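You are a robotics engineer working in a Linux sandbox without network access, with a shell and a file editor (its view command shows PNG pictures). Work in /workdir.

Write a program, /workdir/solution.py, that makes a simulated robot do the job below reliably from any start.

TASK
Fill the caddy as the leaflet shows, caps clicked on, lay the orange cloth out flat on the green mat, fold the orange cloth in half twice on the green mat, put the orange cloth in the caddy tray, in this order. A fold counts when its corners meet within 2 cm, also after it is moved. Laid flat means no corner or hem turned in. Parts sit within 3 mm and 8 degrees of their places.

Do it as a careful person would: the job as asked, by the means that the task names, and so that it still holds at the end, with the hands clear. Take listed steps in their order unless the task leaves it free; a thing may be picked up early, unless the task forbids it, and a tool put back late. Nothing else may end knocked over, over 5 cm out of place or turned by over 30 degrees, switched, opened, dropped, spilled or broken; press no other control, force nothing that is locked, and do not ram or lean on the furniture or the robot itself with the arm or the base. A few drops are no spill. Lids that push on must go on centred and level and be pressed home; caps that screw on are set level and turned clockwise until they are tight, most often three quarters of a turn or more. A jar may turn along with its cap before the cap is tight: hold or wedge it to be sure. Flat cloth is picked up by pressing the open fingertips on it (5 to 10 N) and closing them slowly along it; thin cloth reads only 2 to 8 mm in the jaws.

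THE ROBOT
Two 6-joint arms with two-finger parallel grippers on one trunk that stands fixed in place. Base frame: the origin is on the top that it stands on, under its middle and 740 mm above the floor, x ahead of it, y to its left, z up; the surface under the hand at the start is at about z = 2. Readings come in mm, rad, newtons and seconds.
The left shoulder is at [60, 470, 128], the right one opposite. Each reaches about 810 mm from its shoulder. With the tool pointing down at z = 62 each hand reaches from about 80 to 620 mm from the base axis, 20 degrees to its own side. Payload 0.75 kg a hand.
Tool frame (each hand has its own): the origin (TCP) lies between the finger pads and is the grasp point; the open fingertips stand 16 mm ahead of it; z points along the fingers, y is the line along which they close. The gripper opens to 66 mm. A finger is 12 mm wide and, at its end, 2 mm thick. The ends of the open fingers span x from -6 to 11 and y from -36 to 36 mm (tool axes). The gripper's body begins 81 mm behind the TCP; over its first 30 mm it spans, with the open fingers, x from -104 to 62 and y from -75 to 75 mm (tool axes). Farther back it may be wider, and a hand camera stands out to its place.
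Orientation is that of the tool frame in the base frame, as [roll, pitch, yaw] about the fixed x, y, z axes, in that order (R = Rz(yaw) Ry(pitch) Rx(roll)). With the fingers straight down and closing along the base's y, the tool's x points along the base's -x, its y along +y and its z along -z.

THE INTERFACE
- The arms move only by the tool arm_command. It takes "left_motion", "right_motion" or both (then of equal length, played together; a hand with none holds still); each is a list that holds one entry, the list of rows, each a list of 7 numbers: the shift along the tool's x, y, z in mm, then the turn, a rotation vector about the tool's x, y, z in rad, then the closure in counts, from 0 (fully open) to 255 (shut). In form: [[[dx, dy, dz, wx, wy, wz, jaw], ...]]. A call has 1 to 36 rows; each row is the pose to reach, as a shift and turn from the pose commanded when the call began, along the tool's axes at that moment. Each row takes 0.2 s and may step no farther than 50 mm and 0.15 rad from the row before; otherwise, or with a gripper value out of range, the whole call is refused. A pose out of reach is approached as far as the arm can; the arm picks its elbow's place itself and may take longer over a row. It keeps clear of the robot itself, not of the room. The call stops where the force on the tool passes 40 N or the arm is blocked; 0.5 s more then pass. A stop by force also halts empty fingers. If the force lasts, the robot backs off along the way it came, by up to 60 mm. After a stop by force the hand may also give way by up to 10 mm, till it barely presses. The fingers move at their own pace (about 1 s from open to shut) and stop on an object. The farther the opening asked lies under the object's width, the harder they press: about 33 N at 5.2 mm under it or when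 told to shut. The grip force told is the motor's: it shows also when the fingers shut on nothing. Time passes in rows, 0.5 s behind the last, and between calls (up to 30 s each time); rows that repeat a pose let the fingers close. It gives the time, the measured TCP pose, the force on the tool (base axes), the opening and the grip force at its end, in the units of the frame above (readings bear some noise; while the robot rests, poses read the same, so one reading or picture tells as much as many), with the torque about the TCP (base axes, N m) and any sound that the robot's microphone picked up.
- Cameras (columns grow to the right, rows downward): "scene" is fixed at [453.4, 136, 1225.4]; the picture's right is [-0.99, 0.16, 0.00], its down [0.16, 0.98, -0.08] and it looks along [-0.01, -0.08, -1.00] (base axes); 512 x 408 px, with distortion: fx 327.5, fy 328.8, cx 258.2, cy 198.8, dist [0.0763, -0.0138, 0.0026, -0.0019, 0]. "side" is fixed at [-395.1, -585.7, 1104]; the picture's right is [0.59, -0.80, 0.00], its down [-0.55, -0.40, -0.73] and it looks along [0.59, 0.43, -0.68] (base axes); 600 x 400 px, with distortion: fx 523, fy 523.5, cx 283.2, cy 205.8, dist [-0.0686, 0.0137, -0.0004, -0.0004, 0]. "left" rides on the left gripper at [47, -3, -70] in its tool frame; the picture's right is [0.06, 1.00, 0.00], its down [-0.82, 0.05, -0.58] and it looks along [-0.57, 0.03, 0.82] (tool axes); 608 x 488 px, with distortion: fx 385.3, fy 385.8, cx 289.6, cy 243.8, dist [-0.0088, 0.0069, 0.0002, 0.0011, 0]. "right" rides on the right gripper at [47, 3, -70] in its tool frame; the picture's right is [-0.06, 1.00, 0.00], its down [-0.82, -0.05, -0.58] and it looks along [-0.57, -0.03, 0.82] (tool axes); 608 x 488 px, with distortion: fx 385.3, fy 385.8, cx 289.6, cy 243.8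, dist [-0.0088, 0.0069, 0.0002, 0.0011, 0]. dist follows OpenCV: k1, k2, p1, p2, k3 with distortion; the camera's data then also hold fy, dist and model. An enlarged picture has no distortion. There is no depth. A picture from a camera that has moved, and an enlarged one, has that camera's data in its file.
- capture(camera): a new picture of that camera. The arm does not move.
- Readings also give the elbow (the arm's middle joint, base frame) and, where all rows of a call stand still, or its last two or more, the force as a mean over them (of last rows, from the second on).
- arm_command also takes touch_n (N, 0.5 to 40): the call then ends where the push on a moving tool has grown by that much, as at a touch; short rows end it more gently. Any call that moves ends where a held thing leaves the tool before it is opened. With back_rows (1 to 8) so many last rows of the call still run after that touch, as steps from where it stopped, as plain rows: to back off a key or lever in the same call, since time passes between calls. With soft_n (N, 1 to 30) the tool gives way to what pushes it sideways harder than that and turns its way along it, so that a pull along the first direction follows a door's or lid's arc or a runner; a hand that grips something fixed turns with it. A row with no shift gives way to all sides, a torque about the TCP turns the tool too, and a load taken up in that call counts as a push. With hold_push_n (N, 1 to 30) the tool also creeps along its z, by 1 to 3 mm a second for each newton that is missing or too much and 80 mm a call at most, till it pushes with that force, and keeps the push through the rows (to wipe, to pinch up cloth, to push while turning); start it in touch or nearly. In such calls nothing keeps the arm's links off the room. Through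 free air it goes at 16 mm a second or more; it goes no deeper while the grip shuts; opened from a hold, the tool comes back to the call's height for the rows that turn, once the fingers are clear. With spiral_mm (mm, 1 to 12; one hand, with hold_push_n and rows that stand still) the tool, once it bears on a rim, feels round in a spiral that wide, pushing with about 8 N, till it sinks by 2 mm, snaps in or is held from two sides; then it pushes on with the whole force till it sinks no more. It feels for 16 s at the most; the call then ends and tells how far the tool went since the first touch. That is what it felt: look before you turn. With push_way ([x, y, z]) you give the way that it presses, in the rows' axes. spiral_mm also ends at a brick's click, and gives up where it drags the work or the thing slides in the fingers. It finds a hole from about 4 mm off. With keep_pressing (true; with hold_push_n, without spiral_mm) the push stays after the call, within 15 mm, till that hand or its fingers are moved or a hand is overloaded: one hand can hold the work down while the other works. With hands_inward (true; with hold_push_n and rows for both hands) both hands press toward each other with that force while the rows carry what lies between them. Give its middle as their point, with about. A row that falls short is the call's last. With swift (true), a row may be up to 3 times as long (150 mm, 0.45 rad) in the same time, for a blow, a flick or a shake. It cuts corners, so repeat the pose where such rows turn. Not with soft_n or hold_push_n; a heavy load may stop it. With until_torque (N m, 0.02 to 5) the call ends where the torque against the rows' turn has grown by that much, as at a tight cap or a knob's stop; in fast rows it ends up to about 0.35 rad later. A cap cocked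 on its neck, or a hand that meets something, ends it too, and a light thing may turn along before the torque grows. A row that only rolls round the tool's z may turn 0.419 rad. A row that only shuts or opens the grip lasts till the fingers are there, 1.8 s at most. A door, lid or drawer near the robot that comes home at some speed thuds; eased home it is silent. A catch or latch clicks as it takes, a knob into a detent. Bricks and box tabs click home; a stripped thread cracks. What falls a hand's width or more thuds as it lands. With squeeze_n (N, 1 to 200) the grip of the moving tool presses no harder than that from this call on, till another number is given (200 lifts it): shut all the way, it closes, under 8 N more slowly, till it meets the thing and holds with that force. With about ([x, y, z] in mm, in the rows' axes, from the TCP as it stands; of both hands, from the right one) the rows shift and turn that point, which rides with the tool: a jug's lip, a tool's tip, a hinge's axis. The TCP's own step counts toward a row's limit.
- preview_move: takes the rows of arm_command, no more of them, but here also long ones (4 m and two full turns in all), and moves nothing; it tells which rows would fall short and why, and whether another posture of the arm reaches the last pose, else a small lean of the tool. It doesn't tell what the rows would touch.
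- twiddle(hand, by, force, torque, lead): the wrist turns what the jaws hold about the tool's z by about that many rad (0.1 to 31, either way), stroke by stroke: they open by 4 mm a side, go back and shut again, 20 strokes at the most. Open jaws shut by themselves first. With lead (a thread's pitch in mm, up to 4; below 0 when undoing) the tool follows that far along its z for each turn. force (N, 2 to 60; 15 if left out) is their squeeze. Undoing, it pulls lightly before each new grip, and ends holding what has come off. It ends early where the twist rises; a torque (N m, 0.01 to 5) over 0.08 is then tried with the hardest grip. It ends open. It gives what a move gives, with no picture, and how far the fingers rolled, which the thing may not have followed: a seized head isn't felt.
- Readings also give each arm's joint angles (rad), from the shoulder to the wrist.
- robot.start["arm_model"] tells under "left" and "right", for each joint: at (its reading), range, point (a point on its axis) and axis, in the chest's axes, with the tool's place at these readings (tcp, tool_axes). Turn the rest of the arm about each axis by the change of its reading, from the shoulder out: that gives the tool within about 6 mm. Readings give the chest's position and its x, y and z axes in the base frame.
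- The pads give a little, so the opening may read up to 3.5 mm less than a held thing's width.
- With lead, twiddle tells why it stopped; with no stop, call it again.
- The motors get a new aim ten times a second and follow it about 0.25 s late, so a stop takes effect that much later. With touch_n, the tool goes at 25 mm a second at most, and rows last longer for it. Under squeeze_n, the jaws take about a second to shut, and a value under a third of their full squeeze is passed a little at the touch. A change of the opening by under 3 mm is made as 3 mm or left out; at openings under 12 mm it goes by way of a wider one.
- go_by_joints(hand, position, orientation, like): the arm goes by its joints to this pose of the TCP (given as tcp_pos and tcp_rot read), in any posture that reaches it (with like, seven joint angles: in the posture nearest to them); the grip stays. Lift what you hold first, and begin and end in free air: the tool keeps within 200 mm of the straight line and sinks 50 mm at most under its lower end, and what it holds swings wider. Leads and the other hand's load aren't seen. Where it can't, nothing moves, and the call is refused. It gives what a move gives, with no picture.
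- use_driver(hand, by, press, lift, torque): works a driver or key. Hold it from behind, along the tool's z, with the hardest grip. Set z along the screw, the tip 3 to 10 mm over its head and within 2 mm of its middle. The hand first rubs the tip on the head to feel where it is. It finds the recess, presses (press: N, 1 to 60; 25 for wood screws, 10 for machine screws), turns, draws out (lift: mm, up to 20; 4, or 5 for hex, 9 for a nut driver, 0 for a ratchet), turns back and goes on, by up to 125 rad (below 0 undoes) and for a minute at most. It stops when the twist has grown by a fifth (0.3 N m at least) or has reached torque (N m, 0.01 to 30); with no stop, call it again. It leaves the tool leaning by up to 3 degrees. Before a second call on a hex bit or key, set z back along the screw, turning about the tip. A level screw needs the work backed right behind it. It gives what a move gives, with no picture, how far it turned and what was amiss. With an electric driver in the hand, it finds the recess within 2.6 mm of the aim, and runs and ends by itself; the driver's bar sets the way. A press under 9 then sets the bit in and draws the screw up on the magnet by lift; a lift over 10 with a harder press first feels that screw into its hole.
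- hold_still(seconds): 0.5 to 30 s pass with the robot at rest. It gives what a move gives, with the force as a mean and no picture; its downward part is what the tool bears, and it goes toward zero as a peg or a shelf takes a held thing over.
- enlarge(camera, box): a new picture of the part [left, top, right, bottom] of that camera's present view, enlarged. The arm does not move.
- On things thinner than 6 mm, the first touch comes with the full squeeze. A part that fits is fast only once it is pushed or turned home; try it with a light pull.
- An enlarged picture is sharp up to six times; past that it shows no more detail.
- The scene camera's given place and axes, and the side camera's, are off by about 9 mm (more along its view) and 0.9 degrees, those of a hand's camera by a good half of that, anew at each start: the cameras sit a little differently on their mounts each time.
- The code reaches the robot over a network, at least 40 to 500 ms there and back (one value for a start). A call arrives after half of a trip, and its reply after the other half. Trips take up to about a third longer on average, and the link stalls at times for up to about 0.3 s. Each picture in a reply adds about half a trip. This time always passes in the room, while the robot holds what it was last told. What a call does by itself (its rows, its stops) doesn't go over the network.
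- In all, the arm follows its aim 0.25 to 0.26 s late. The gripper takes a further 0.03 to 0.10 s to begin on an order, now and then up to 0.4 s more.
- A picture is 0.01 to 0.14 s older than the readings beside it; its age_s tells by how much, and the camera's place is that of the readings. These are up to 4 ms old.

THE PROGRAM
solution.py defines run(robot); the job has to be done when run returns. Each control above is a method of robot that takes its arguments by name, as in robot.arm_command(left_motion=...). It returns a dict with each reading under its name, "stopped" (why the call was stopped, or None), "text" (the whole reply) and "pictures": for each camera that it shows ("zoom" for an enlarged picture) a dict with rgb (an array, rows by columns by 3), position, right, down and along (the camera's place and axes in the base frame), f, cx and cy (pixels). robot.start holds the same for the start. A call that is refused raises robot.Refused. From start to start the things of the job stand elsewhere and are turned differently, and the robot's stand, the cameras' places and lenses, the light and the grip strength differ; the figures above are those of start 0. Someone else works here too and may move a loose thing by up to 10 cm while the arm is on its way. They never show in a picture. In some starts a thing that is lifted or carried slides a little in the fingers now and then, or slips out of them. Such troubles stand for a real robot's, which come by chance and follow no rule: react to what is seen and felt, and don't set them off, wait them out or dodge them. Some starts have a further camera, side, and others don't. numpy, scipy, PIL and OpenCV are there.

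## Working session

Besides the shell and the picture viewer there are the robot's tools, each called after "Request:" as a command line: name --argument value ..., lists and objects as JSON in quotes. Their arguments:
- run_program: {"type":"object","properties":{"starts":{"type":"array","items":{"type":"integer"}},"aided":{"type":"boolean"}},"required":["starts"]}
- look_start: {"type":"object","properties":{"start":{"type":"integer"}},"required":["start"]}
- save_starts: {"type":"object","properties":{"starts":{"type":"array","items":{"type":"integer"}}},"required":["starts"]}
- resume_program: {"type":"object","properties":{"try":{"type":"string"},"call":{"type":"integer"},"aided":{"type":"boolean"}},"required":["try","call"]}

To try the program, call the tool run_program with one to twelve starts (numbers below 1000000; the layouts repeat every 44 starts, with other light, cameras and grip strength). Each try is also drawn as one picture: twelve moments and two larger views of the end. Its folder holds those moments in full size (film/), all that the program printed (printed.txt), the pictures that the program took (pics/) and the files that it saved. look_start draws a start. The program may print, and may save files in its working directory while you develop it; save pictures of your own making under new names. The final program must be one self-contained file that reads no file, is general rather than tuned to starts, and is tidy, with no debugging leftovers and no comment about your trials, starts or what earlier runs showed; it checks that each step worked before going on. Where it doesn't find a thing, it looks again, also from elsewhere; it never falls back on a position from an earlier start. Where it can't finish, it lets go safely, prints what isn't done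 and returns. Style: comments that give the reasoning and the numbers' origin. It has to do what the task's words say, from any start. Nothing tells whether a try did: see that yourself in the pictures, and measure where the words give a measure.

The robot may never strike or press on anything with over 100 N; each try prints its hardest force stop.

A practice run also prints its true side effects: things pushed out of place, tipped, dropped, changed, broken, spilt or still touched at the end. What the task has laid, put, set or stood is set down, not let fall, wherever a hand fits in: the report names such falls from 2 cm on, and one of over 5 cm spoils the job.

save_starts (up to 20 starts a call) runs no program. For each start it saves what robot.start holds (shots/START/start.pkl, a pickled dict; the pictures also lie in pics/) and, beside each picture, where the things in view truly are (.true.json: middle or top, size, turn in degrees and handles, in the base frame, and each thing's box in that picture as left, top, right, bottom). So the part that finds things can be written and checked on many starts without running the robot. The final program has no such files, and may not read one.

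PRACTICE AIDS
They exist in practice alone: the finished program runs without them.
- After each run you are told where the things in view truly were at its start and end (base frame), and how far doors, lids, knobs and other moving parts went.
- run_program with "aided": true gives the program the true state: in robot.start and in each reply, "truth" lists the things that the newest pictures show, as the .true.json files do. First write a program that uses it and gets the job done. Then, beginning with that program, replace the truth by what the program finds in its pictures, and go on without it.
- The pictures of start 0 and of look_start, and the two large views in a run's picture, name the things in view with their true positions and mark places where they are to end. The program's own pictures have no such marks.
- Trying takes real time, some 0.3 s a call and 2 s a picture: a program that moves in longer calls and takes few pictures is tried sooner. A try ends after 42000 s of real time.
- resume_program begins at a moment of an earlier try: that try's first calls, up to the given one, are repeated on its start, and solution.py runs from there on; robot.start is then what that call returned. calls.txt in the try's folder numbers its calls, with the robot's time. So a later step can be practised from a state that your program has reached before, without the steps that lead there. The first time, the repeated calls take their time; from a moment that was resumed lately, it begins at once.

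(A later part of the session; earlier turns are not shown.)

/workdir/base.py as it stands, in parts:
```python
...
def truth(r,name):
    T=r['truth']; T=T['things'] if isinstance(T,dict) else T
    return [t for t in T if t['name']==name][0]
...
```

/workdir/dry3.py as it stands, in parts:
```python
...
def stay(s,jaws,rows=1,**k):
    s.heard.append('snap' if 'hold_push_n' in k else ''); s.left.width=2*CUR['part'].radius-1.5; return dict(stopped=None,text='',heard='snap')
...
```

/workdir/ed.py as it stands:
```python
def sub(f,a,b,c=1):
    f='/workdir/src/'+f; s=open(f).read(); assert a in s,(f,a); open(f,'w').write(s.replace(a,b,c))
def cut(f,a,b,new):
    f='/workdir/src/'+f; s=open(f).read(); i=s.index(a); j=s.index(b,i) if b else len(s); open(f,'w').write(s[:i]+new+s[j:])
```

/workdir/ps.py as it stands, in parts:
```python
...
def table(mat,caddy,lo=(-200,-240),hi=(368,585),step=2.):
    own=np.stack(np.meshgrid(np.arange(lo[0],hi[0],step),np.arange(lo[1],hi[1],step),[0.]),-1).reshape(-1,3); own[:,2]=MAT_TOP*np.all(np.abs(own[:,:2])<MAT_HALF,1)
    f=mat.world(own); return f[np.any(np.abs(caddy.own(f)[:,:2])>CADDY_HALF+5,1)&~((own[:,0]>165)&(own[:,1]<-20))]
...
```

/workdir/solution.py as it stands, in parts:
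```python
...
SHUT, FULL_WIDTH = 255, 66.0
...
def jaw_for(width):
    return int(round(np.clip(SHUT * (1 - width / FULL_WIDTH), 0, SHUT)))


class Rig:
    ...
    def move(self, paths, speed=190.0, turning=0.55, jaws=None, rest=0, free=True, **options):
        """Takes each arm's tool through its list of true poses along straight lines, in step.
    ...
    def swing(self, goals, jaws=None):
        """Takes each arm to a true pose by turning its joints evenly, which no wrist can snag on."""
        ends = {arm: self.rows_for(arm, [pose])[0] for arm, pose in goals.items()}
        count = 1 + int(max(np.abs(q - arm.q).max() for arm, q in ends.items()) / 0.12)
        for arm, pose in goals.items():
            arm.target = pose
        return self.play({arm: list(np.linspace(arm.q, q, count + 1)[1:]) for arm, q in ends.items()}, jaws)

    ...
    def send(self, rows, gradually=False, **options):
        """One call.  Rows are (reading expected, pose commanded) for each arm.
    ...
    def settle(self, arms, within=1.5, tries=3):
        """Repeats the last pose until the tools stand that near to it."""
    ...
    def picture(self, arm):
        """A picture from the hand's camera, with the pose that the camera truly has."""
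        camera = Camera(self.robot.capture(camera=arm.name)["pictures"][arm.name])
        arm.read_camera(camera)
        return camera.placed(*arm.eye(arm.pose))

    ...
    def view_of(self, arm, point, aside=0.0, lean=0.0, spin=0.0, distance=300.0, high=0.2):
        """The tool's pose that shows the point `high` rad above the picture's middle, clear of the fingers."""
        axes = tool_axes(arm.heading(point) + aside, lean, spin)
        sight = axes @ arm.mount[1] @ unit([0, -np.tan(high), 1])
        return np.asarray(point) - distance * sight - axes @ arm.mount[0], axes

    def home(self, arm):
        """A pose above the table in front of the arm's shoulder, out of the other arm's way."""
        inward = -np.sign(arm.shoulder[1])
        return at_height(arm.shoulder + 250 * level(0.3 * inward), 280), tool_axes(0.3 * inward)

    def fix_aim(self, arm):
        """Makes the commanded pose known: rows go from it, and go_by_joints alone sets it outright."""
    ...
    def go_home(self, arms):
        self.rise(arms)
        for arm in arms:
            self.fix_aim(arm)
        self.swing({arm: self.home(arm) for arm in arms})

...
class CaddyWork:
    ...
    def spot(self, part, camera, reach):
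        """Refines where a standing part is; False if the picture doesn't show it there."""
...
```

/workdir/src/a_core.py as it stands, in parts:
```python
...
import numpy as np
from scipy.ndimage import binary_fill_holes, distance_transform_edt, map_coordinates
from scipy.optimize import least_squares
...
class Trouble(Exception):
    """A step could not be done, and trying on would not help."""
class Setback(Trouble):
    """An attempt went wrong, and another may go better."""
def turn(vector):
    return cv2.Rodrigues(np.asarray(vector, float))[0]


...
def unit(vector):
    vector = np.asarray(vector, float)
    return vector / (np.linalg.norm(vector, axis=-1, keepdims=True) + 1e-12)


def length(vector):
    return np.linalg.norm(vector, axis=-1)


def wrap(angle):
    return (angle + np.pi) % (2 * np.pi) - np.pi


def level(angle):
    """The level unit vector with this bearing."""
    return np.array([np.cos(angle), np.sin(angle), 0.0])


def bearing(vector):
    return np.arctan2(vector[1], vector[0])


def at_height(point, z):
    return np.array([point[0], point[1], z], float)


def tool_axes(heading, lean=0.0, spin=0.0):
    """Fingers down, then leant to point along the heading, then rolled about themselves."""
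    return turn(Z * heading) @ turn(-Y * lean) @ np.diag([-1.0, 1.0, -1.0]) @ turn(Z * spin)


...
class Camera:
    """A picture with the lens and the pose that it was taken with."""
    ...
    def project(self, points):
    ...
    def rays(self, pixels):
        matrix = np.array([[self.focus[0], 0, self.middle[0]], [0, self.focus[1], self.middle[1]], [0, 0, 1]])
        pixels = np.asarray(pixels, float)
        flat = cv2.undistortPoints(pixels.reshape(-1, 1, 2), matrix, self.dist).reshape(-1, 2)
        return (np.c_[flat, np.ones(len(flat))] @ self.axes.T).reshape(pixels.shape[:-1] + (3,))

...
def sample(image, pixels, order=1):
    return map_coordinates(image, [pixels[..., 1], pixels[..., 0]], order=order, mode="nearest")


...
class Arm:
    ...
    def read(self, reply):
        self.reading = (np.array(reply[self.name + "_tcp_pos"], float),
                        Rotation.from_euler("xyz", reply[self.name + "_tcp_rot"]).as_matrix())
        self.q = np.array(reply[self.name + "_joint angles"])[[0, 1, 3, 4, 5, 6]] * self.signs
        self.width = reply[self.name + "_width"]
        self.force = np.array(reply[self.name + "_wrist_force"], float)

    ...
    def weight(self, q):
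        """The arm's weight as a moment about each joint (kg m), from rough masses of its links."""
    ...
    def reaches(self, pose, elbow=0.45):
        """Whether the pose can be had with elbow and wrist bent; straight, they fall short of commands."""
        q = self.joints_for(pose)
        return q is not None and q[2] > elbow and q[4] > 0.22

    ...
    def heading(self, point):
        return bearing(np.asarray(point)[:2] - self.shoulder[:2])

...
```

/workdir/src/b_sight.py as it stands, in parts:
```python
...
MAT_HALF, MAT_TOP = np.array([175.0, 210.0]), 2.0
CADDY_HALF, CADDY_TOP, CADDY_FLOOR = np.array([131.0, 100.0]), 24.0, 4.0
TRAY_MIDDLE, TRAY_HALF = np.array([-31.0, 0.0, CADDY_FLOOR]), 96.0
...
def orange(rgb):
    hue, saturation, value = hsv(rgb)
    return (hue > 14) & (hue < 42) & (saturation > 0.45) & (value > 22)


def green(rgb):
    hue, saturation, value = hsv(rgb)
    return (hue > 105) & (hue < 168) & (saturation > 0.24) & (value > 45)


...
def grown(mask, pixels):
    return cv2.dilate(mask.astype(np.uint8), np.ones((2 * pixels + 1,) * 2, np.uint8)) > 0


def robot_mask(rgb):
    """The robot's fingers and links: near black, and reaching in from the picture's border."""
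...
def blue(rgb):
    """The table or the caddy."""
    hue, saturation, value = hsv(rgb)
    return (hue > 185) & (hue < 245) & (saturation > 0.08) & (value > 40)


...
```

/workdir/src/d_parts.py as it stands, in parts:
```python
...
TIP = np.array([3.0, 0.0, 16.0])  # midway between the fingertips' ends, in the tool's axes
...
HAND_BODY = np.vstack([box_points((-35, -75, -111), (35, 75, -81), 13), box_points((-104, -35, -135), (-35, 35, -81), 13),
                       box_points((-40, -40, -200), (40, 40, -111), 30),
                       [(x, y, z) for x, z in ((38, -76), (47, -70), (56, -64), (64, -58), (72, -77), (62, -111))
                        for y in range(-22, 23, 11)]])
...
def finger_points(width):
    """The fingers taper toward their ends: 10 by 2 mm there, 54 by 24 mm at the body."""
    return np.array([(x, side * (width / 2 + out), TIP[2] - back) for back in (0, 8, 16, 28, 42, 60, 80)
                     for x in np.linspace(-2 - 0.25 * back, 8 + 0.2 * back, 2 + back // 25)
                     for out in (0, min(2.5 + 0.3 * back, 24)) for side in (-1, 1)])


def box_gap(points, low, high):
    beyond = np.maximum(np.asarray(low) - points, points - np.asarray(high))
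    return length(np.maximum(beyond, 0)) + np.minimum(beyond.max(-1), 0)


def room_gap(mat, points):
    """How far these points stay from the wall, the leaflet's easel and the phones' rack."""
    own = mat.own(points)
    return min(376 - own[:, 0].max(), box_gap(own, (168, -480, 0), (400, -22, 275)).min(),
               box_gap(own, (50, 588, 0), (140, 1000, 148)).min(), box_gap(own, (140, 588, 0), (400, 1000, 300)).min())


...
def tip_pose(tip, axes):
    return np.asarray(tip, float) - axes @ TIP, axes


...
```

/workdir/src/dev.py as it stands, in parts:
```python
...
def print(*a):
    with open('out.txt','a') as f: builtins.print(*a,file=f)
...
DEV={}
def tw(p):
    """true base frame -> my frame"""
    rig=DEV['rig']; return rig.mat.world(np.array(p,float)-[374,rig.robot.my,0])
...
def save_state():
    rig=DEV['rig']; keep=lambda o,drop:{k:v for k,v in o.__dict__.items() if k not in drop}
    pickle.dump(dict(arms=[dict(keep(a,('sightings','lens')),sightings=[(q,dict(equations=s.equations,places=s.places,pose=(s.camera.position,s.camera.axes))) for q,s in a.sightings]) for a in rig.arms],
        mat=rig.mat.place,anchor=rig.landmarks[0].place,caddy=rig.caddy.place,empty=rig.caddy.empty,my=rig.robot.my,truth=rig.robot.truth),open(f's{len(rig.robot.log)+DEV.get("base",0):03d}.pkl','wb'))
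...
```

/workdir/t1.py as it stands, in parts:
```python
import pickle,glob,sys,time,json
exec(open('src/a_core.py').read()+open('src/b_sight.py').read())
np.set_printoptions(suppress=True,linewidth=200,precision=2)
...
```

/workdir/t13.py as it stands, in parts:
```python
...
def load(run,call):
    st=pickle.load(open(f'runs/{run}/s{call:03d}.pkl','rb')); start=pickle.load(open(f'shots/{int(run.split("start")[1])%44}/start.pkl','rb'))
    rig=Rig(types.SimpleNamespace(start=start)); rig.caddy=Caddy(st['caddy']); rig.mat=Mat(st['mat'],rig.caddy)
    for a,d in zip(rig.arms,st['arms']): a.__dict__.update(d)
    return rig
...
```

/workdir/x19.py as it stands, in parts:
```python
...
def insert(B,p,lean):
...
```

```bash
cd /workdir && sed -n 1,135p src/d_parts.py && grep -n "def gap" -A22 src/e_caddy.py && grep -n "def fill" -A42 src/e_caddy.py
```

```text
# ---------------------------------------------------------------------------
# The caddy's parts: their shapes, the room around them, and how a hand can get at them.
# ---------------------------------------------------------------------------

TIP = np.array([3.0, 0.0, 16.0])  # midway between the fingertips' ends, in the tool's axes
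CRUISE = 118.0  # above the tallest thing among the parts, the capped spray in its well


OTHER, WHITE, TEAL, PURPLE, YELLOW, RED, BLUE, BLACK = range(1, 9)
UNSURE = -1  # glossy or mottled: no edge is looked for there


def ramp(values, low, high):
    return np.clip((values - low) / (high - low), 0, 1)


def likeness(colours, paint):
    """From 0 to 1, how well these colours suit a paint.  The ranges allow for shade and colour casts."""
    hue, saturation, value = np.moveaxis(cv2.cvtColor(colours.astype(np.float32), cv2.COLOR_RGB2HSV), -1, 0)
    if paint == WHITE:
        return ramp(colours[..., 0] / (colours[..., 2] + 1), 0.82, 0.94) * ramp(saturation, 0.3, 0.2) * ramp(value, 55, 85)
    if paint == BLACK:
        return ramp(value, 100, 70) * ramp(np.ptp(colours, axis=-1), 20, 9)
    if paint <= OTHER:
        return 0 * hue
    middle, half, vivid = {TEAL: (178, 17, 0.5), PURPLE: (274, 26, 0.33), YELLOW: (47, 11, 0.55),
                           RED: (356, 19, 0.24), BLUE: (221, 14, 0.52)}[paint]
    off = np.abs((hue - middle + 180) % 360 - 180)
    return ramp(off, half + 4, half - 4) * ramp(saturation, vivid - 0.1, vivid + 0.1) * ramp(value, 14, 28)


class Part:
    """A round thing that stands on `foot`.  The fingertips reach down to `grip` above that.

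    Its profile is a list of (height, radius, paint from there to the next), measured in close views.
    """

    def __init__(self, name, profile, grip, well=None, on=None, seat=None, depth=None):
        self.name, self.profile, self.grip = name, np.array(profile, float), grip
        self.height, self.radius = self.profile[:, :2].max(0)
        self.opening = 2 * self.radius + 16
        self.well, self.on, self.seat, self.depth = well, on, seat, depth
        self.foot, self.axis, self.done = None, Z, False

    @property
    def middle(self):
        return self.foot + self.axis * self.height / 2

    def around(self, heights, radii, angles, pose=None):
        """Points at these heights, radii and angles, and the level way outward at each."""
        foot, axis = pose or (self.foot, self.axis)
        first = unit(np.cross(axis, X if abs(axis[0]) < 0.9 else Y))
        out = np.cos(angles)[..., None] * first + np.sin(angles)[..., None] * np.cross(axis, first)
        return foot + np.asarray(heights)[..., None] * axis + np.asarray(radii)[..., None] * out, out

    def skin(self, pose):
        heights = np.linspace(0, self.height, 2 + int(self.height / 20))
        return self.around(heights[:, None], self.radius, np.arange(8) * np.pi / 4, pose)[0].reshape(-1, 3)

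    def draw(self, labels, camera, own=True, pose=None):
        """Paints the part into a picture of labels, its farthest rings first."""
        foot, axis = pose or (self.foot, self.axis)
        heights, radii, paints = self.profile.T
        rings = self.around(heights[:, None], radii[:, None], np.linspace(0, 2 * np.pi, 32), pose)[0]
        if camera.depth(rings).min() < 10:
            return
        rings, eye = (camera.project(rings) * 16).astype(np.int32), (camera.position - foot) @ axis
        for k in np.argsort(-np.abs((heights[1:] + heights[:-1]) / 2 - eye) - 1e-3 * (radii[1:] + radii[:-1])):
            cv2.fillConvexPoly(labels, cv2.convexHull(np.vstack(rings[k:k + 2])), int(paints[k]) if own else -1, shift=4)


def make_parts():
    """In the leaflet's order.  A cap's seat is the height of its rim on its holder, `depth` below the neck's top."""
    spray = Part("spray", [(0, 15.2, WHITE), (50.3, 15.45, TEAL), (56.8, 15.4, WHITE), (61.3, 15.25, WHITE),
                           (67.8, 10.2, UNSURE), (77.6, 10.1, UNSURE), (77.6, 6, UNSURE), (90, 6, UNSURE),
                           (90, 0, 0)], 36, well=1)
    pot = Part("putty pot", [(0, 19.25, WHITE), (28.3, 19.35, PURPLE), (32.2, 19.3, WHITE), (35, 19.25, WHITE),
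                             (35.5, 16.3, WHITE), (41.5, 16.3, WHITE), (42, 14.55, BLUE), (42, 0, 0)], 24, well=2)
    tube = Part("swab tube", [(0, 8.9, YELLOW), (25.5, 9.2, WHITE), (49.6, 9.15, YELLOW), (62, 8.95, YELLOW),
                              (62, 7.2, YELLOW), (70, 7.2, YELLOW), (70, 6.5, UNSURE), (70, 0, 0)], 36, well=4)
    brush = Part("brush", [(0, 6.85, RED), (48.5, 6.85, OTHER), (58, 6.7, OTHER), (58, 5.8, BLACK), (72, 7.45, BLACK),
                           (78, 6, BLACK), (78, 0, 0)], 32, well=3)
    caps = [Part(name, [(0, radius, paint), (height - 0.6, radius, paint), (height, radius - 0.6, paint), (height, 0, 0)],
                 grip, None, *fit)
            for name, paint, radius, height, grip, *fit in (("teal cap", TEAL, 12.4, 25.2, 6, spray, 68.5, 9.5),
                                                            ("purple cap", PURPLE, 19.2, 9.9, 2.5, pot, 36, 6.2),
                                                            ("black cap", BLACK, 9.33, 13.9, 3, tube, 62, 8))]
    return [spray, pot, tube, *caps, brush]


def colours_at(camera, pixels):
    return np.stack([sample(camera.smooth[..., k], pixels) for k in range(3)], -1)


class PartFit:
    """A part's shape laid on a picture.  `spread` is how far foot and axis may be from `pose`, as a matrix.

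    `cover` labels the picture with -1 wherever something else is in front of the part.
    """

    def __init__(self, camera, part, pose, spread, cover, reach=3.0):
        def moved(change):
            change = spread @ change[:6]
            return pose[0] + change[:3], turn(change[3:]) @ pose[1]

        def misses(change):
            # Blur and gloss swell or shrink the whole outline by up to half a pixel: the last unknown.
            off = camera.project(part.around(*marks[found].T, moved(change))[0]) - pixels[found]
            return (off * normals[found]).sum(1) + 0.4 * change[6] * outward[found]

        def costs(change):
            # Neighbouring marks err together, so each counts as good to two pixels; far ones count less.
            values = misses(change)
            return np.r_[values / 2 / (1 + (values / max(0.6, width / 5)) ** 2) ** 0.25, change]

        change, scale = np.zeros(7), camera.focus[0] / camera.depth(pose[0] + pose[1] * part.height / 2)
        for width in np.maximum(2.5, reach * scale * np.array([1, 0.5, 0.25, 0])):
            marks, pixels, normals, outward, found = self.edges(camera, part, moved(change), cover, width)
            if found.sum() < 6:
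                break
            change = least_squares(costs, change).x
        self.pose, self.count = moved(change), 0 if found.sum() < 6 else (np.abs(misses(change)) < 1.2).sum()
        self.share = self.count / max(1, len(marks))
        self.good = self.count >= 12 and self.share >= 0.4
        self.debug = (marks, pixels, normals, found); self.swell = change[6]

    @staticmethod
    def edges(camera, part, pose, cover, width):
        """Marks (height, radius, angle) on the visible edges, and where the picture has each."""
        labels = np.zeros(cover.shape, np.int32)
        part.draw(labels, camera, pose=pose)
        labels[cover < 0] = -1
        eye, first = camera.position - pose[0], part.around(0, 0, np.array([0, np.pi / 2]), pose)[1]
38:    def gap(self, poses, width, skip, load=None):
39-        """The least room that the hand, and the points of its load, have at these poses."""
40-        fingers = finger_points(width)
41-        own = np.vstack([HAND_BODY, fingers, LINE_OF_SIGHT] + ([] if load is None else [load]))
42-        points = np.array([place + own @ axes.T for place, axes in poses])
43-        hand = points[:, :len(HAND_BODY) + len(fingers)].reshape(-1, 3)
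44-        every = points.reshape(-1, 3)
45-        gaps = [room_gap(self.rig.mat, every), 4 + points[:, :len(HAND_BODY), 2].min(),
46-                4 + box_gap(self.rig.caddy.own(hand), np.r_[-CADDY_HALF, 0], np.r_[CADDY_HALF, CADDY_TOP]).min()]
47-        return min(gaps + [part_gap(part, every) for part in self.parts if part.foot is not None and part not in skip])
48-
49-    def way_in(self, pose, heading, lean, part, foot, upright):
50-        """The best of a few ways down to this pose."""
51-        load, best = (part.skin((foot, Z)) - pose[0]) @ pose[1], None
52-        # Far out, the hand has to come up as it draws back, or the wrist would straighten.
53-        for slant, easing in [(0, 0)] if upright or lean == 0 else [(0.8, 0), (0.4, 0), (0.8, 0.5), (0.4, 0.5), (0, 0)]:
54-            back = (CRUISE - foot[2]) * (Z - slant * np.tan(lean) * level(heading))
55-            poses = [tip_pose(pose[0] + pose[1] @ TIP + share * back,
56-                              turn(np.cross(Z, level(heading)) * easing * lean * share) @ pose[1])
57-                     for share in np.linspace(1, 0, 7)]
58-            if all(self.arm.reaches(poses[k], elbow) for k, elbow in ((0, 0.5), (2, 0.42), (4, 0.36), (5, 0.36))):
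59-                way = Way(poses, heading, lean, self.gap(poses, part.opening, [part, part.on] if upright else [part], load))
60-                best = way if best is None or way.gap > best.gap else best
425:    def fill(self):
426-        self.find_parts()
427-        for part in self.parts:
428-            for _ in range(7):
429-                try:
430-                    if part.foot is None:
431-                        self.find_parts()
432-                    if part.foot is None:
433-                        raise Trouble("the %s was not found" % part.name)
434-                    self.pick(part)
435-                    if self.lean > MOST_LEAN:
436-                        self.stage()
437-                        continue
438-                    self.put_in(part)
439-                    break
440-                except Setback as setback:
441-                    self.note("setback", part, setback)
442-                    self.recover()
443-            else:
444-                raise Trouble("the %s could not be put in" % part.name)
```

```bash
cd /workdir && grep -n "^def tip_pose" -B2 -A62 src/d_parts.py | cut -c1-170 | head -100; sed -n 1,36p src/e_caddy.py; cat dry.py x20.py | head -70
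```

```text
298-
299-
300:def tip_pose(tip, axes):
301-    return np.asarray(tip, float) - axes @ TIP, axes
302-
303-
304-def grip_pose(part, foot, heading, lean):
305-    """The pads bear on the two lines down the part's sides, which leaning fingers have to cross."""
306-    axes = tool_axes(heading, lean)
307-    if lean == 0:
308-        return tip_pose(foot + part.grip * Z, axes)
309-    # The camera's housing lies 74 mm behind the fingertips and 61 mm aside: it must clear the table.
310-    low = max(part.grip + 5 * np.sin(lean), 5 + 61 * np.sin(lean) - 74 * np.cos(lean))
311-    if low > part.height - 3.5:
312-        return None
313-    past = np.clip((part.height - 3 - low) / np.cos(lean), 3, 9)
314-    return tip_pose(foot + low * Z + past * np.sin(lean) * level(heading), axes)


# ---------------------------------------------------------------------------
# Filling the caddy.  The left hand does it all: the leaflet stands in the right one's way.
# ---------------------------------------------------------------------------

LEANS = np.r_[np.arange(0, 0.8, 0.05), np.arange(0.8, 1.07, 0.025)]
# A part that had to be taken with more lean than this is stood down and taken anew from above.
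MOST_LEAN = 0.42
# Free spots for that, in the mat's axes: near enough for upright fingers, far enough for leaning ones.
STAGES = [(60, 160), (100, 160), (20, 160), (100, 100), (20, 100), (60, 40), (170, 300), (170, 380)]
# Views of the table as (point in the mat's axes, spin); the first two cover where the parts stand.
TABLE_VIEWS = [((200, 440), 0), ((220, 170), 0), ((240, 300), 0.5), ((130, 60), -0.4), ((60, 470), 0.4),
               ((0, 200), 0), ((0, -60), 0)]
# The wells leave 0.6 mm of play.  If a part doesn't sink in where it is seen to fit, it is tried
# this far off, first along the camera's line of sight, where the pictures tell least.
NUDGES = [(0, 0), (0, 0), (0.9, 0), (-0.9, 0), (0, 0.9), (0, -0.9), (1.7, 0), (-1.7, 0)]


class Way:
    """Poses from the cruising height down to a hold, and the least room that they leave."""

    def __init__(self, poses, heading, lean, gap):
        self.poses, self.heading, self.lean, self.gap = poses, heading, lean, gap


class CaddyWork:
    def __init__(self, rig):
        self.rig, self.arm, self.parts = rig, rig.left, make_parts()
        # The part in the fingers, its foot and axis in the tool's axes, and the lean it was taken with.
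        self.load = self.hold = self.lean = None

    def note(self, *a):
        pass

    # Planning.
"""kinematic dry run of solution.py's job(): python3 dry.py RUN CALL"""
import sys,os,types,builtins,pickle
src=open('/workdir/solution.py').read(); G={}; exec(src,G); globals().update(G); G['print']=builtins.print; print=builtins.print
run,call=sys.argv[1],int(sys.argv[2]); os.makedirs('/tmp/dry',exist_ok=True); os.chdir('/tmp/dry')
def load_outline(f):
    d=pickle.load(open(f,'rb')); cams=[]
    for c in d['cams']:
        k=Camera.__new__(Camera); k.__dict__.update(c); cams.append(k)
    return Outline(cams,d['around'])
O=[f'/workdir/runs/{run}/o{call:03d}.pkl']+['/workdir/runs/'+a for a in sys.argv[3:]]
def play(self,plans,jaws=None,free=True,**o):
    for arm,plan in plans.items():
        Q=np.array([arm.q]+list(plan)); st=np.abs(np.diff(Q,axis=0)).max(); arm.q=Q[-1]
        bad=Q[1:,2].min()<.55 or np.abs(Q[1:,4]).min()<.25 or st>.3
        if bad: print('WARN',arm.name,(arm.pose[0]).round(),'elbow %.2f pitch %.2f step %.2f'%(Q[1:,2].min(),np.abs(Q[1:,4]).min(),st))
    return dict(stopped=None,text='')
Arm.width=property(lambda s:2.,lambda s,v:None)
Rig.play=play; Rig.send=lambda s,*a,**k:dict(stopped=None,text=''); Rig.fix_aim=lambda s,a:None; Rig.settle=lambda *a,**k:None
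OC=load_outline(O[-1]).cameras; Rig.picture=lambda s,a:OC[a.name=="right"]; Rig.look=Rig.picture
ClothWork.look=lambda s,a:load_outline(O.pop(0) if len(O)>1 else O[0])
G['film']=lambda *a:None; G['save_outline']=lambda *a:None; G['hang_outline']=lambda *a:np.array([[92.,-92],[-92,-92]])
G['DEV']['dry']=1; tc=G['tcloth']; G['tcloth']=lambda tag='':tc('')
G['resume_run'](types.SimpleNamespace(start=pickle.load(open('/workdir/shots/0/start.pkl','rb')),Refused=KeyError),G['job'],run,call)
def job(rig):
    r=rig.robot; r.quiet=True; rig.survey(); save_state(); B=CaddyWork(rig)
    try:
        B.fill(); B.look_for_caddy(); print('END',rig.caddy.place,[(p.name[:3],(tpart(p)[0]-p.foot).round().tolist(),tpart(p)[1]) for p in B.parts])
    finally: pickle.dump(SHOTS,open('shots.pkl','wb')); save_state()
def run(robot): dev_run(robot,job)
```

```bash
cd /workdir && sed -n 252,299p src/d_parts.py | cut -c1-170; grep -n "class Mat" -A32 src/b_sight.py | cut -c1-150 | head -60; grep -n "^def orange" -B6 -A22 src/b_sight.py | cut -c1-150; grep -n "TRAY" src/*.py | head -5
```

```text
    points = finger_points(width)
    for side in (-1, 1):
        finger = pose[0] + points[(points[:, 1] * side > 0) & (points[:, 2] > -50)] @ pose[1].T
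        cv2.fillConvexPoly(cover, cv2.convexHull(camera.project(finger).astype(np.int32)), -1)
    return cover


def box_points(low, high, step):
    grid = np.meshgrid(*(np.linspace(a, b, 2 + int((b - a) / step)) for a, b in zip(low, high)))
    points = np.stack(grid, -1).reshape(-1, 3)
    return points[np.any((points == low) | (points == high), 1)]


# The gripper's rails, its marker cube and its wrist by the task's text, and its camera.  The points
# lie closer than the brush is thick.  Nothing else may stand between the camera and the fingertips.
HAND_BODY = np.vstack([box_points((-35, -75, -111), (35, 75, -81), 13), box_points((-104, -35, -135), (-35, 35, -81), 13),
                       box_points((-40, -40, -200), (40, 40, -111), 30),
                       [(x, y, z) for x, z in ((38, -76), (47, -70), (56, -64), (64, -58), (72, -77), (62, -111))
                        for y in range(-22, 23, 11)]])
LINE_OF_SIGHT = np.linspace((47, 0, -70), (20, 0, -5), 7)


def finger_points(width):
    """The fingers taper toward their ends: 10 by 2 mm there, 54 by 24 mm at the body."""
    return np.array([(x, side * (width / 2 + out), TIP[2] - back) for back in (0, 8, 16, 28, 42, 60, 80)
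                     for x in np.linspace(-2 - 0.25 * back, 8 + 0.2 * back, 2 + back // 25)
                     for out in (0, min(2.5 + 0.3 * back, 24)) for side in (-1, 1)])


def box_gap(points, low, high):
    beyond = np.maximum(np.asarray(low) - points, points - np.asarray(high))
    return length(np.maximum(beyond, 0)) + np.minimum(beyond.max(-1), 0)


def room_gap(mat, points):
    """How far these points stay from the wall, the leaflet's easel and the phones' rack."""
    own = mat.own(points)
    return min(376 - own[:, 0].max(), box_gap(own, (168, -480, 0), (400, -22, 275)).min(),
               box_gap(own, (50, 588, 0), (140, 1000, 148)).min(), box_gap(own, (140, 588, 0), (400, 1000, 300)).min())


def part_gap(part, points):
    along = (points - part.foot) @ part.axis
    beyond = np.c_[length(points - part.foot - along[:, None] * part.axis) - part.radius,
                   np.abs(along - part.height / 2) - part.height / 2]
    return (length(np.maximum(beyond, 0)) + np.minimum(beyond.max(1), 0)).min()


110:class Mat(Landmark):
111-    def __init__(self, place, caddy):
112-        super().__init__(place)
113-        self.caddy = caddy
114-
115-    def edges(self, eye):
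116-        rows = np.vstack(self.outline(self.own(eye), MAT_HALF, MAT_TOP, LESS_GREEN))
117-        # The caddy hides an edge whose line of sight passes below its top.
118-        points = self.world(rows[:, :3])
119-        passing = self.caddy.own(points + (eye - points) * CADDY_TOP / eye[2])
120-        return rows[np.any(np.abs(passing[:, :2]) > CADDY_HALF + 3 + self.loose, 1)]
121-
122-
123-class Caddy(Landmark):
124-    def __init__(self, place):
125-        super().__init__(place)
126-        self.empty, self.stale = set(WELLS), False
127-
128-    def well(self, number):
129-        return self.world(at_height(WELLS[number], CADDY_TOP))
130-
131-    def edges(self, eye):
132-        eye = self.own(eye)
133-        # The side next to the mat is left out: the mat's far stronger edge would be taken for it.
134-        edges = self.outline(eye, CADDY_HALF, CADDY_TOP, LESS_SLATE)[:3]
135-        edges += [round_edge(at_height(WELLS[n], CADDY_TOP), WELLS[n][2], BRIGHTER) for n in sorted(self.empty)]
136-        # A rim of the tray shows only against its own wall, which lies in shade.
137-        edges += [straight_edge(first, last, out, BRIGHTER)
138-                  for first, last, out in sides(at_height(TRAY_MIDDLE, CADDY_TOP), np.full(2, TRAY_HALF), 6)
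139-                  if (eye - first) @ out < -17]
140-        return np.vstack(edges)[:0 if self.stale else None]
141-
142-
17-def hsv(rgb):
18-    """Hue in degrees, saturation from 0 to 1 and value from 0 to 255, with the grain smoothed."""
19-    planes = cv2.cvtColor(cv2.GaussianBlur(rgb.astype(np.float32), (0, 0), 0.7), cv2.COLOR_RGB2HSV)
20-    return planes[..., 0], planes[..., 1], planes[..., 2]
21-
22-
23:def orange(rgb):
24-    hue, saturation, value = hsv(rgb)
25-    return (hue > 14) & (hue < 42) & (saturation > 0.45) & (value > 22)
26-
27-
28-def green(rgb):
29-    hue, saturation, value = hsv(rgb)
30-    return (hue > 105) & (hue < 168) & (saturation > 0.24) & (value > 45)
31-
32-
33-def foreign(rgb):
34-    """Whatever is bright but neither the mat's green nor the blue of table and caddy."""
35-    hue, saturation, value = hsv(rgb)
36-    odd = (value > 75) & ((hue < 100) | (hue > 250) | (saturation < 0.09))
37-    return cv2.morphologyEx(odd.astype(np.uint8), cv2.MORPH_OPEN, np.ones((3, 3))) > 0
38-
39-
40-def grown(mask, pixels):
41-    return cv2.dilate(mask.astype(np.uint8), np.ones((2 * pixels + 1,) * 2, np.uint8)) > 0
42-
43-
44-def robot_mask(rgb):
45-    """The robot's fingers and links: near black, and reaching in from the picture's border."""
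src/b_sight.py:10:TRAY_MIDDLE, TRAY_HALF = np.array([-31.0, 0.0, CADDY_FLOOR]), 96.0
src/b_sight.py:138:                  for first, last, out in sides(at_height(TRAY_MIDDLE, CADDY_TOP), np.full(2, TRAY_HALF), 6)
```

```bash
cd /workdir && python3 - <<'EOF' 2>&1 | head -30
import json,glob
for s in (0,4,5):
    f=sorted(glob.glob(f'shots/{s}/**/*scene.true.json',recursive=True))[0]; T=json.load(open(f)); T=T['things'] if isinstance(T,dict) else T
    for t in T:
        if any(k in t['name'] for k in ('leaf','cloth','mat','card','easel','stand')): print(s,{k:v for k,v in t.items() if k not in('box',)})
print([t['name'] for t in T])
EOF
ls start0/pics
```

```text
0 {'name': 'orange cloth', 'centre': [360.0, -372.0, 21.0], 'corners': [[315.0, -261.0, 1.0], [375.0, -459.0, 14.0], [409.0, -458.0, 1.0], [358.0, -261.0, 1.0]], 'top_z': 66.0, 'own_corners': [[334.0, -402.0, 1.0], [409.0, -458.0, 1.0], [375.0, -459.0, 14.0], [321.0, -250.0, 1.0]], 'lies_open': 0.24}
0 {'name': 'green mat', 'top': [374.0, -40.0, 2.0], 'size': [416.0, 346.0], 'yaw': -90.0}
4 {'name': 'orange cloth', 'centre': [283.0, -396.0, 15.0], 'corners': [[229.0, -307.0, 4.0], [241.0, -438.0, 4.0], [351.0, -465.0, 1.0], [276.0, -298.0, 1.0]], 'top_z': 52.0, 'own_corners': [[262.0, -416.0, 1.0], [351.0, -465.0, 1.0], [293.0, -464.0, 33.0], [276.0, -298.0, 1.0]], 'lies_open': 0.21}
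4 {'name': 'green mat', 'top': [374.0, -40.0, 2.0], 'size': [416.0, 346.0], 'yaw': -90.0}
5 {'name': 'orange cloth', 'centre': [403.0, -366.0, 23.0], 'corners': [[359.0, -324.0, 1.0], [379.0, -450.0, 3.0], [446.0, -431.0, 11.0], [422.0, -267.0, 9.0]], 'top_z': 53.0, 'own_corners': [[360.0, -384.0, 1.0], [413.0, -471.0, 1.0], [366.0, -425.0, 32.0], [434.0, -295.0, 1.0]], 'lies_open': 0.2}
5 {'name': 'green mat', 'top': [374.0, -40.0, 2.0], 'size': [416.0, 346.0], 'yaw': -90.0}
5 {'name': 'caddy leaflet', 'centre': [646.0, -285.0, 133.0], 'size': [420.0, 193.0, 265.0], 'yaw': -90.0, 'tilt': 0, 'foot_top_z': [0.0, 265.0]}
['screen spray', 'putty pot', 'red dust brush', 'yellow swab tube', 'teal spray cap', 'purple pot cap', 'black tube cap', 'orange cloth', 'green mat', 'caddy tray', 'care caddy', 'white charging lead', 'white charging lead', 'caddy leaflet', 'white charging lead', 'black mended phone']
000_left.json
000_left.png
000_right.json
000_right.png
000_scene.json
000_scene.png
000_side.json
000_side.png
```

View /workdir/start0/pics/000_side.png

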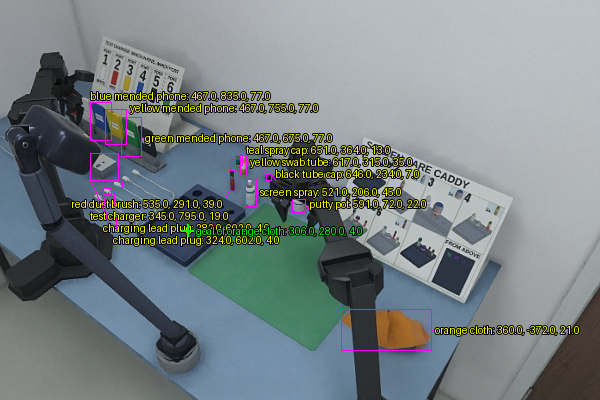

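```bash
cd /workdir && python3 - <<'EOF' 2>&1 | head -30
from off import *
np.set_printoptions(suppress=True,precision=0)
st=pickle.load(open('shots/0/start.pkl','rb')); c=Camera(st['pictures']['side'])
for px,y in (((508,183),-495),((465,302),-495),((365,137),-75)):
    r=c.rays(np.array([px],float))[0]; print(px,c.position+r*(y-c.position[1])/r[1])
import json,glob
H=[]
for s in range(44):
    T={}
    for f in glob.glob(f'shots/{s}/**/*.true.json',recursive=True):
        t=json.load(open(f)); T.update({x['name']:x for x in (t['things'] if isinstance(t,dict) else t)})
    if 'orange cloth' in T and 'green mat' in T:
        c=T['orange cloth']; C=np.array(c['own_corners']); H.append([T['green mat']['top'][1],*c['centre'][:2],C[:,0].min(),C[:,0].max(),C[:,1].min(),C[:,1].max(),c['top_z']]+(T['caddy leaflet']['centre'][:2] if 'caddy leaflet' in T else [np.nan]*2))
H=np.array(H); H[:,9]-=H[:,0]; print(len(H)); print(np.nanmin(H,0)); print(np.nanmax(H,0))
EOF
```

```text
(508, 183) [ 379. -495.  529.]
(465, 302) [ 426. -495.  141.]
(365, 137) [670. -75. 280.]
44
[-140.  279. -457.  247.  314. -558. -376.   47.  642. -254.]
[ -40.  421. -345.  376.  470. -441. -250.   81.  649. -236.]
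```

```bash
cd /workdir && cp src/f_cloth.py f_cloth_old.py && python3 - <<'EOF'
import sys; sys.path.insert(0,'/workdir')
from ed import *
sub('src/d_parts.py','''    own = mat.own(points)
    return min(376 - own[:, 0].max(), box_gap(own, (168, -480, 0), (400, -22, 275)).min(),
''','''    own = mat.own(points)
    # The leaflet leans back by 25 degrees; 19 are reckoned with.
    return min(376 - own[:, 0].max(), box_gap(own - 0.35 * own[:, 2:] * X, (168, -480, 0), (400, -22, 275)).min(),
''')
sub('src/a_core.py','distance_transform_edt, map_coordinates','distance_transform_edt, gaussian_filter1d, map_coordinates')
EOF
cat > src/f_cloth.py <<'EOF'


# ---------------------------------------------------------------------------
# The cloth's outline on the table.
# ---------------------------------------------------------------------------

CLOTH_SIDE, CLOTH_TOP = 276.0, 3.0


def largest(mask):
    count, labels, stats, _ = cv2.connectedComponentsWithStats(mask.astype(np.uint8))
    return labels == 1 + np.argmax(stats[1:, cv2.CC_STAT_AREA]) if count > 1 else mask


def cloth_and_table(rgb):
    """Where a picture shows the cloth, and where it shows the bare mat, table or caddy."""
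    smooth = cv2.GaussianBlur(rgb.astype(np.float32), (0, 0), 0.7)
    cloth = grown(orange(rgb), 1) & (smooth[..., 0] > 1.12 * smooth[..., 1])
    cloth = binary_fill_holes(cv2.morphologyEx(cloth.astype(np.uint8), cv2.MORPH_OPEN, np.ones((2, 2))))
    return cloth, grown(green(rgb) | blue(rgb), 2) & ~cloth & ~grown(robot_mask(rgb), 3)


class Vertex:
    """A point where the outline turns outward.

    A free corner of the cloth is sharp and square, with straight hems; where a fold or a crumple
    makes the vertex, it seldom is all three.  `belief` tells from 0 to 1 how much it looks free.
    """

    def __init__(self, rim, place):
        nearest = np.argmin(length(rim - place))
        bend, middles, self.hems = min((self.sides(rim, nearest + k) for k in range(-8, 9, 2)), key=lambda s: s[0])
        steps = np.linalg.lstsq(self.hems.T * [1, -1], middles[1] - middles[0], rcond=None)[0]
        blunt = length(rim - middles[0] - steps[0] * self.hems[0]).min()
        skew = np.arcsin(np.clip(self.hems[0] @ self.hems[1], -1, 1))
        self.flaw = length([bend / 3, skew / 0.17, blunt / 3.5])
        self.place, self.belief, self.pinched = place, 1 / (1 + (self.flaw / 1.5) ** 4), False
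        self.outward = unit(place - rim[(nearest + np.arange(-40, 41)) % len(rim)].mean(0))

    @staticmethod
    def sides(rim, index):
        """Lines along the rim from 5 to 32 mm on either side, and how far the rim strays from them."""
        points = rim[(index + np.outer([1, -1], np.arange(5, 32))) % len(rim)]
        middles, ways = points.mean(1), unit(points[:, 14:].mean(1) - points[:, :13].mean(1))
        return np.abs(np.cross(points - middles[:, None], ways[:, None])[..., 2]).max(1).sum(), middles, ways


class Outline:
    """The cloth's footprint, from pictures taken from several sides, in cells of 1 mm."""

    def __init__(self, cameras, around, half=330, z=CLOTH_TOP):
        self.cameras, self.origin = cameras, at_height(np.round(around) - half, z)
        size = (2 * half + 1,) * 2
        points = self.origin + np.stack([*np.indices(size), np.zeros(size)], -1)
        self.covered, self.bare = [], []
        for camera in cameras:
            pixels = camera.project(points)
            for views, mask in zip((self.covered, self.bare), cloth_and_table(camera.rgb)):
                views.append(sample(np.pad(mask, 1).astype(np.float32), pixels + 1) > 0.5)
        # What stands high seems to lie farther off, so only what no picture shows bare is counted.
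        bare = np.any(self.bare, 0)
        self.mask = largest(np.any(self.covered, 0) & ~bare & (points[..., 0] < 620))
        self.area = self.mask.sum()
        self.found = self.area > 400
        if self.found:
            self.middle = points[self.mask].mean(0)
            self.inside = distance_transform_edt(self.mask) - distance_transform_edt(~self.mask)
            contour = max(cv2.findContours(self.mask.astype(np.uint8), cv2.RETR_EXTERNAL, cv2.CHAIN_APPROX_NONE)[0], key=len)
            # So much of the rim has no bare table beside it: a finger or the picture's border cuts it.
            self.hidden = (~grown(bare, 4)[contour[:, 0, 1], contour[:, 0, 0]]).sum()
            rim = gaussian_filter1d(self.world(contour), 1.0, axis=0, mode="wrap")
            run = np.r_[0, np.cumsum(length(np.diff(rim, axis=0)))]
            self.rim = np.stack([np.interp(np.arange(run[-1]), run, rim[:, k]) for k in range(3)], -1)
            self.hull = self.world(cv2.approxPolyDP(cv2.convexHull(contour), 5.0, True))

    def world(self, contour):
        return self.origin + np.c_[contour[:, 0, ::-1], np.zeros(len(contour))]

    def depth(self, points):
        """How far these points lie inside the footprint."""
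        return sample(self.inside, (np.asarray(points) - self.origin)[..., 1::-1])

    def box(self, along):
        """The smallest rectangle around the footprint: its axes, the first one nearest to `along`, and its size."""
        angle = np.radians(cv2.minAreaRect(self.rim[:, :2].astype(np.float32))[2])
        axes = turn(Z * (bearing(along) + wrap(4 * (angle - bearing(along))) / 4))
        return axes, np.ptp(self.rim @ axes[:, :2], axis=0)

    def corners(self, along):
        """The outermost points, seen along that way: far left, far right, near right, near left."""
        own = self.rim @ self.box(along)[0]
        return np.array([self.rim[np.argmax(own @ way)] for way in ([1, 1, 0], [1, -1, 0], [-1, -1, 0], [-1, 1, 0])])

    def edge(self, point, inward, within=30):
        """Where a line that comes in this way meets the cloth, near this point."""
        line = point + np.arange(-within, within, 0.5)[:, None] * inward
        inside = self.depth(line) > 0 if self.found else [True]
        if inside[0] or not np.any(inside):
            raise Setback("the cloth is not where it was")
        return line[np.argmax(inside)]

    def pinch_near(self, vertex, along, width, inset):
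        """The spot nearest to a vertex where both fingertips, `width` apart, stand so far inside."""
        offsets = np.stack([*np.indices((61, 61)) * 2.0 - 60, np.zeros((61, 61))], -1).reshape(-1, 3)
        feet = np.array([a * width / 2 * along + b * 5 * np.cross(Z, along) for a in (-1, 1) for b in (-1, 1)])
        shortfall = np.maximum(0, inset - self.depth(vertex + offsets[:, None] + feet)).mean(1)
        return vertex + offsets[np.argmin(length(offsets) + 8 * shortfall)]


# ---------------------------------------------------------------------------
# Hands on the cloth.  A spot is where a hand's fingertips are, with the tool's axes.
# ---------------------------------------------------------------------------

PINCH_WIDTH = 36.0
DRAG_LAG = 6.0  # how far a pressed hand trails its command
HELD = 0.7  # the jaws read 2 mm or more on cloth, and 0 on nothing
HAND = np.vstack([HAND_BODY, finger_points(PINCH_WIDTH)])


def tip_of(arm):
    return arm.pose[0] + arm.pose[1] @ TIP


def drawn_back(spot, distance):
    return tip_pose(spot[0] - distance * spot[1][:, 2], spot[1])


class ClothHands:
    def __init__(self, rig):
        self.rig, self.mat = rig, rig.mat

    def note(self, *a):
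        pass

    def gap(self, pose):
        """The room between a hand and the furniture, the caddy, and the parts that stand in its wells."""
        points = pose[0] + HAND @ pose[1].T
        own = self.rig.caddy.own(points)
        boxes = ((np.r_[-CADDY_HALF, 0], np.r_[CADDY_HALF, CADDY_TOP]), ((86, -82, 0), (106, 0, 84)), ((76, -6, 0), (116, 34, 51)),
                 ((80, 52, 0), (112, 84, 99)))
        return min(room_gap(self.mat, points), *(box_gap(own, *box).min() for box in boxes))

    def hand_at(self, arm, tip, yaw, grounded=False):
        """The pose with the fingertips at `tip`, leaning as little as the reach asks; None if there is none.

        On the table the hand leans only about the line of its fingertips, so that both touch.
        """
        own = arm.heading(tip)
        for lean in np.arange(0, 0.61 if grounded else 1.01, 0.05):
            axes = tool_axes(yaw, lean * np.sign(np.cos(yaw - own))) if grounded else tool_axes(own, lean, own - yaw)
            if arm.reaches(tip_pose(tip, axes), 0.7):
                return tip_pose(tip, axes) if self.gap(tip_pose(tip, axes)) > 7 else None
        return None

    def eased(self, arm, tip, axes):
        """The pose with the fingertips at `tip`, leant away from the shoulder where the reach asks for it."""
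        poses = [tip_pose(tip, turn(np.cross(level(arm.heading(tip)), Z) * lean) @ axes) for lean in np.arange(0, 0.71, 0.05)]
        return next((pose for pose in poses if arm.reaches(pose, 0.7)), poses[-1])

    def look(self, around):
        """The cloth's outline, seen by both hands from above, and by turned hands too if fingers hide a part."""
        rig, cameras = self.rig, []
        for spin in (0, 0.7, -0.7):
            views = {}
            for arm in rig.arms:
                poses = (rig.view_of(arm, around, 0, lean, spin, 470, 0.15) for lean in np.arange(0.0, 0.9, 0.1))
                views[arm] = next((pose for pose in poses if arm.reaches(pose, 0.6)), rig.home(arm))
            rig.swing(views, jaws={arm: 0 for arm in rig.arms})
            cameras += [rig.look(arm) for arm in rig.arms]
            outline = Outline(cameras, around)
            if not outline.found or outline.hidden < 8:
                break
        return outline

    def find(self, around):
        """Looks for the cloth there, and then all over the table."""
        for place in [around] + [self.mat.world([x, y, 0]) for x, y in ((0, -330), (0, 0), (-120, -200), (-50, 250))]:
            outline = self.look(place)
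            if outline.found and length(outline.middle - place) > 120:
                outline = self.look(outline.middle)
            if outline.area > 6000:
                return outline
        raise Trouble("the cloth was not found")

    def hover(self, poses):
        """Brings these hands to their poses, and any other one out of their way."""
        self.rig.swing({**{arm: self.rig.home(arm) for arm in self.rig.arms}, **poses})

    def pressing(self, arms, force):
        """Options for a call that presses straight down.  Two hands can only press along their fingers."""
        return dict(hold_push_n=force, **({"push_way": (arms[0].aim[1].T @ -Z).tolist()} if len(arms) == 1 else {}))

    def touch(self, spots, width, force):
        """Sets the fingertips on the cloth, so far apart."""
        rig, arms = self.rig, list(spots)
        rig.move({arm: [tip_pose(tip + 30 * Z, axes)] for arm, (tip, axes) in spots.items()},
                 jaws={arm: jaw_for(width) for arm in arms})
        rig.settle(arms, 1.5, 2)
        rig.move({arm: [tip_pose(tip + 4 * Z, axes)] for arm, (tip, axes) in spots.items()}, speed=60, free=False)
        rig.stay({arm: arm.jaw for arm in arms}, rows=3, **self.pressing(arms, force))

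    def slide(self, orders, force):
        """Each hand shifts along the table, and slowly works its fingers meanwhile; orders are (shift, jaw)."""
        rows = {}
        for arm, (shift, jaw) in orders.items():
            arm.jaw = jaw
            rows[arm] = [tuple((place + share * shift, axes) for place, axes in (arm.reading, arm.aim))
                         for share in np.linspace(0.2, 1, 7)[1:]]
        self.rig.send(rows, gradually=True, **(self.pressing(list(orders), force) if force else {}))
        for arm in orders:
            arm.goal, arm.target = arm.q, None

    def pinch(self, spots, width):
        """Gathers a ridge between the pressed fingertips; returns the hands that missed."""
        self.touch(spots, width, 7)
        self.slide({arm: (0 * Z, SHUT) for arm in spots}, 7)
        self.note("pinch")
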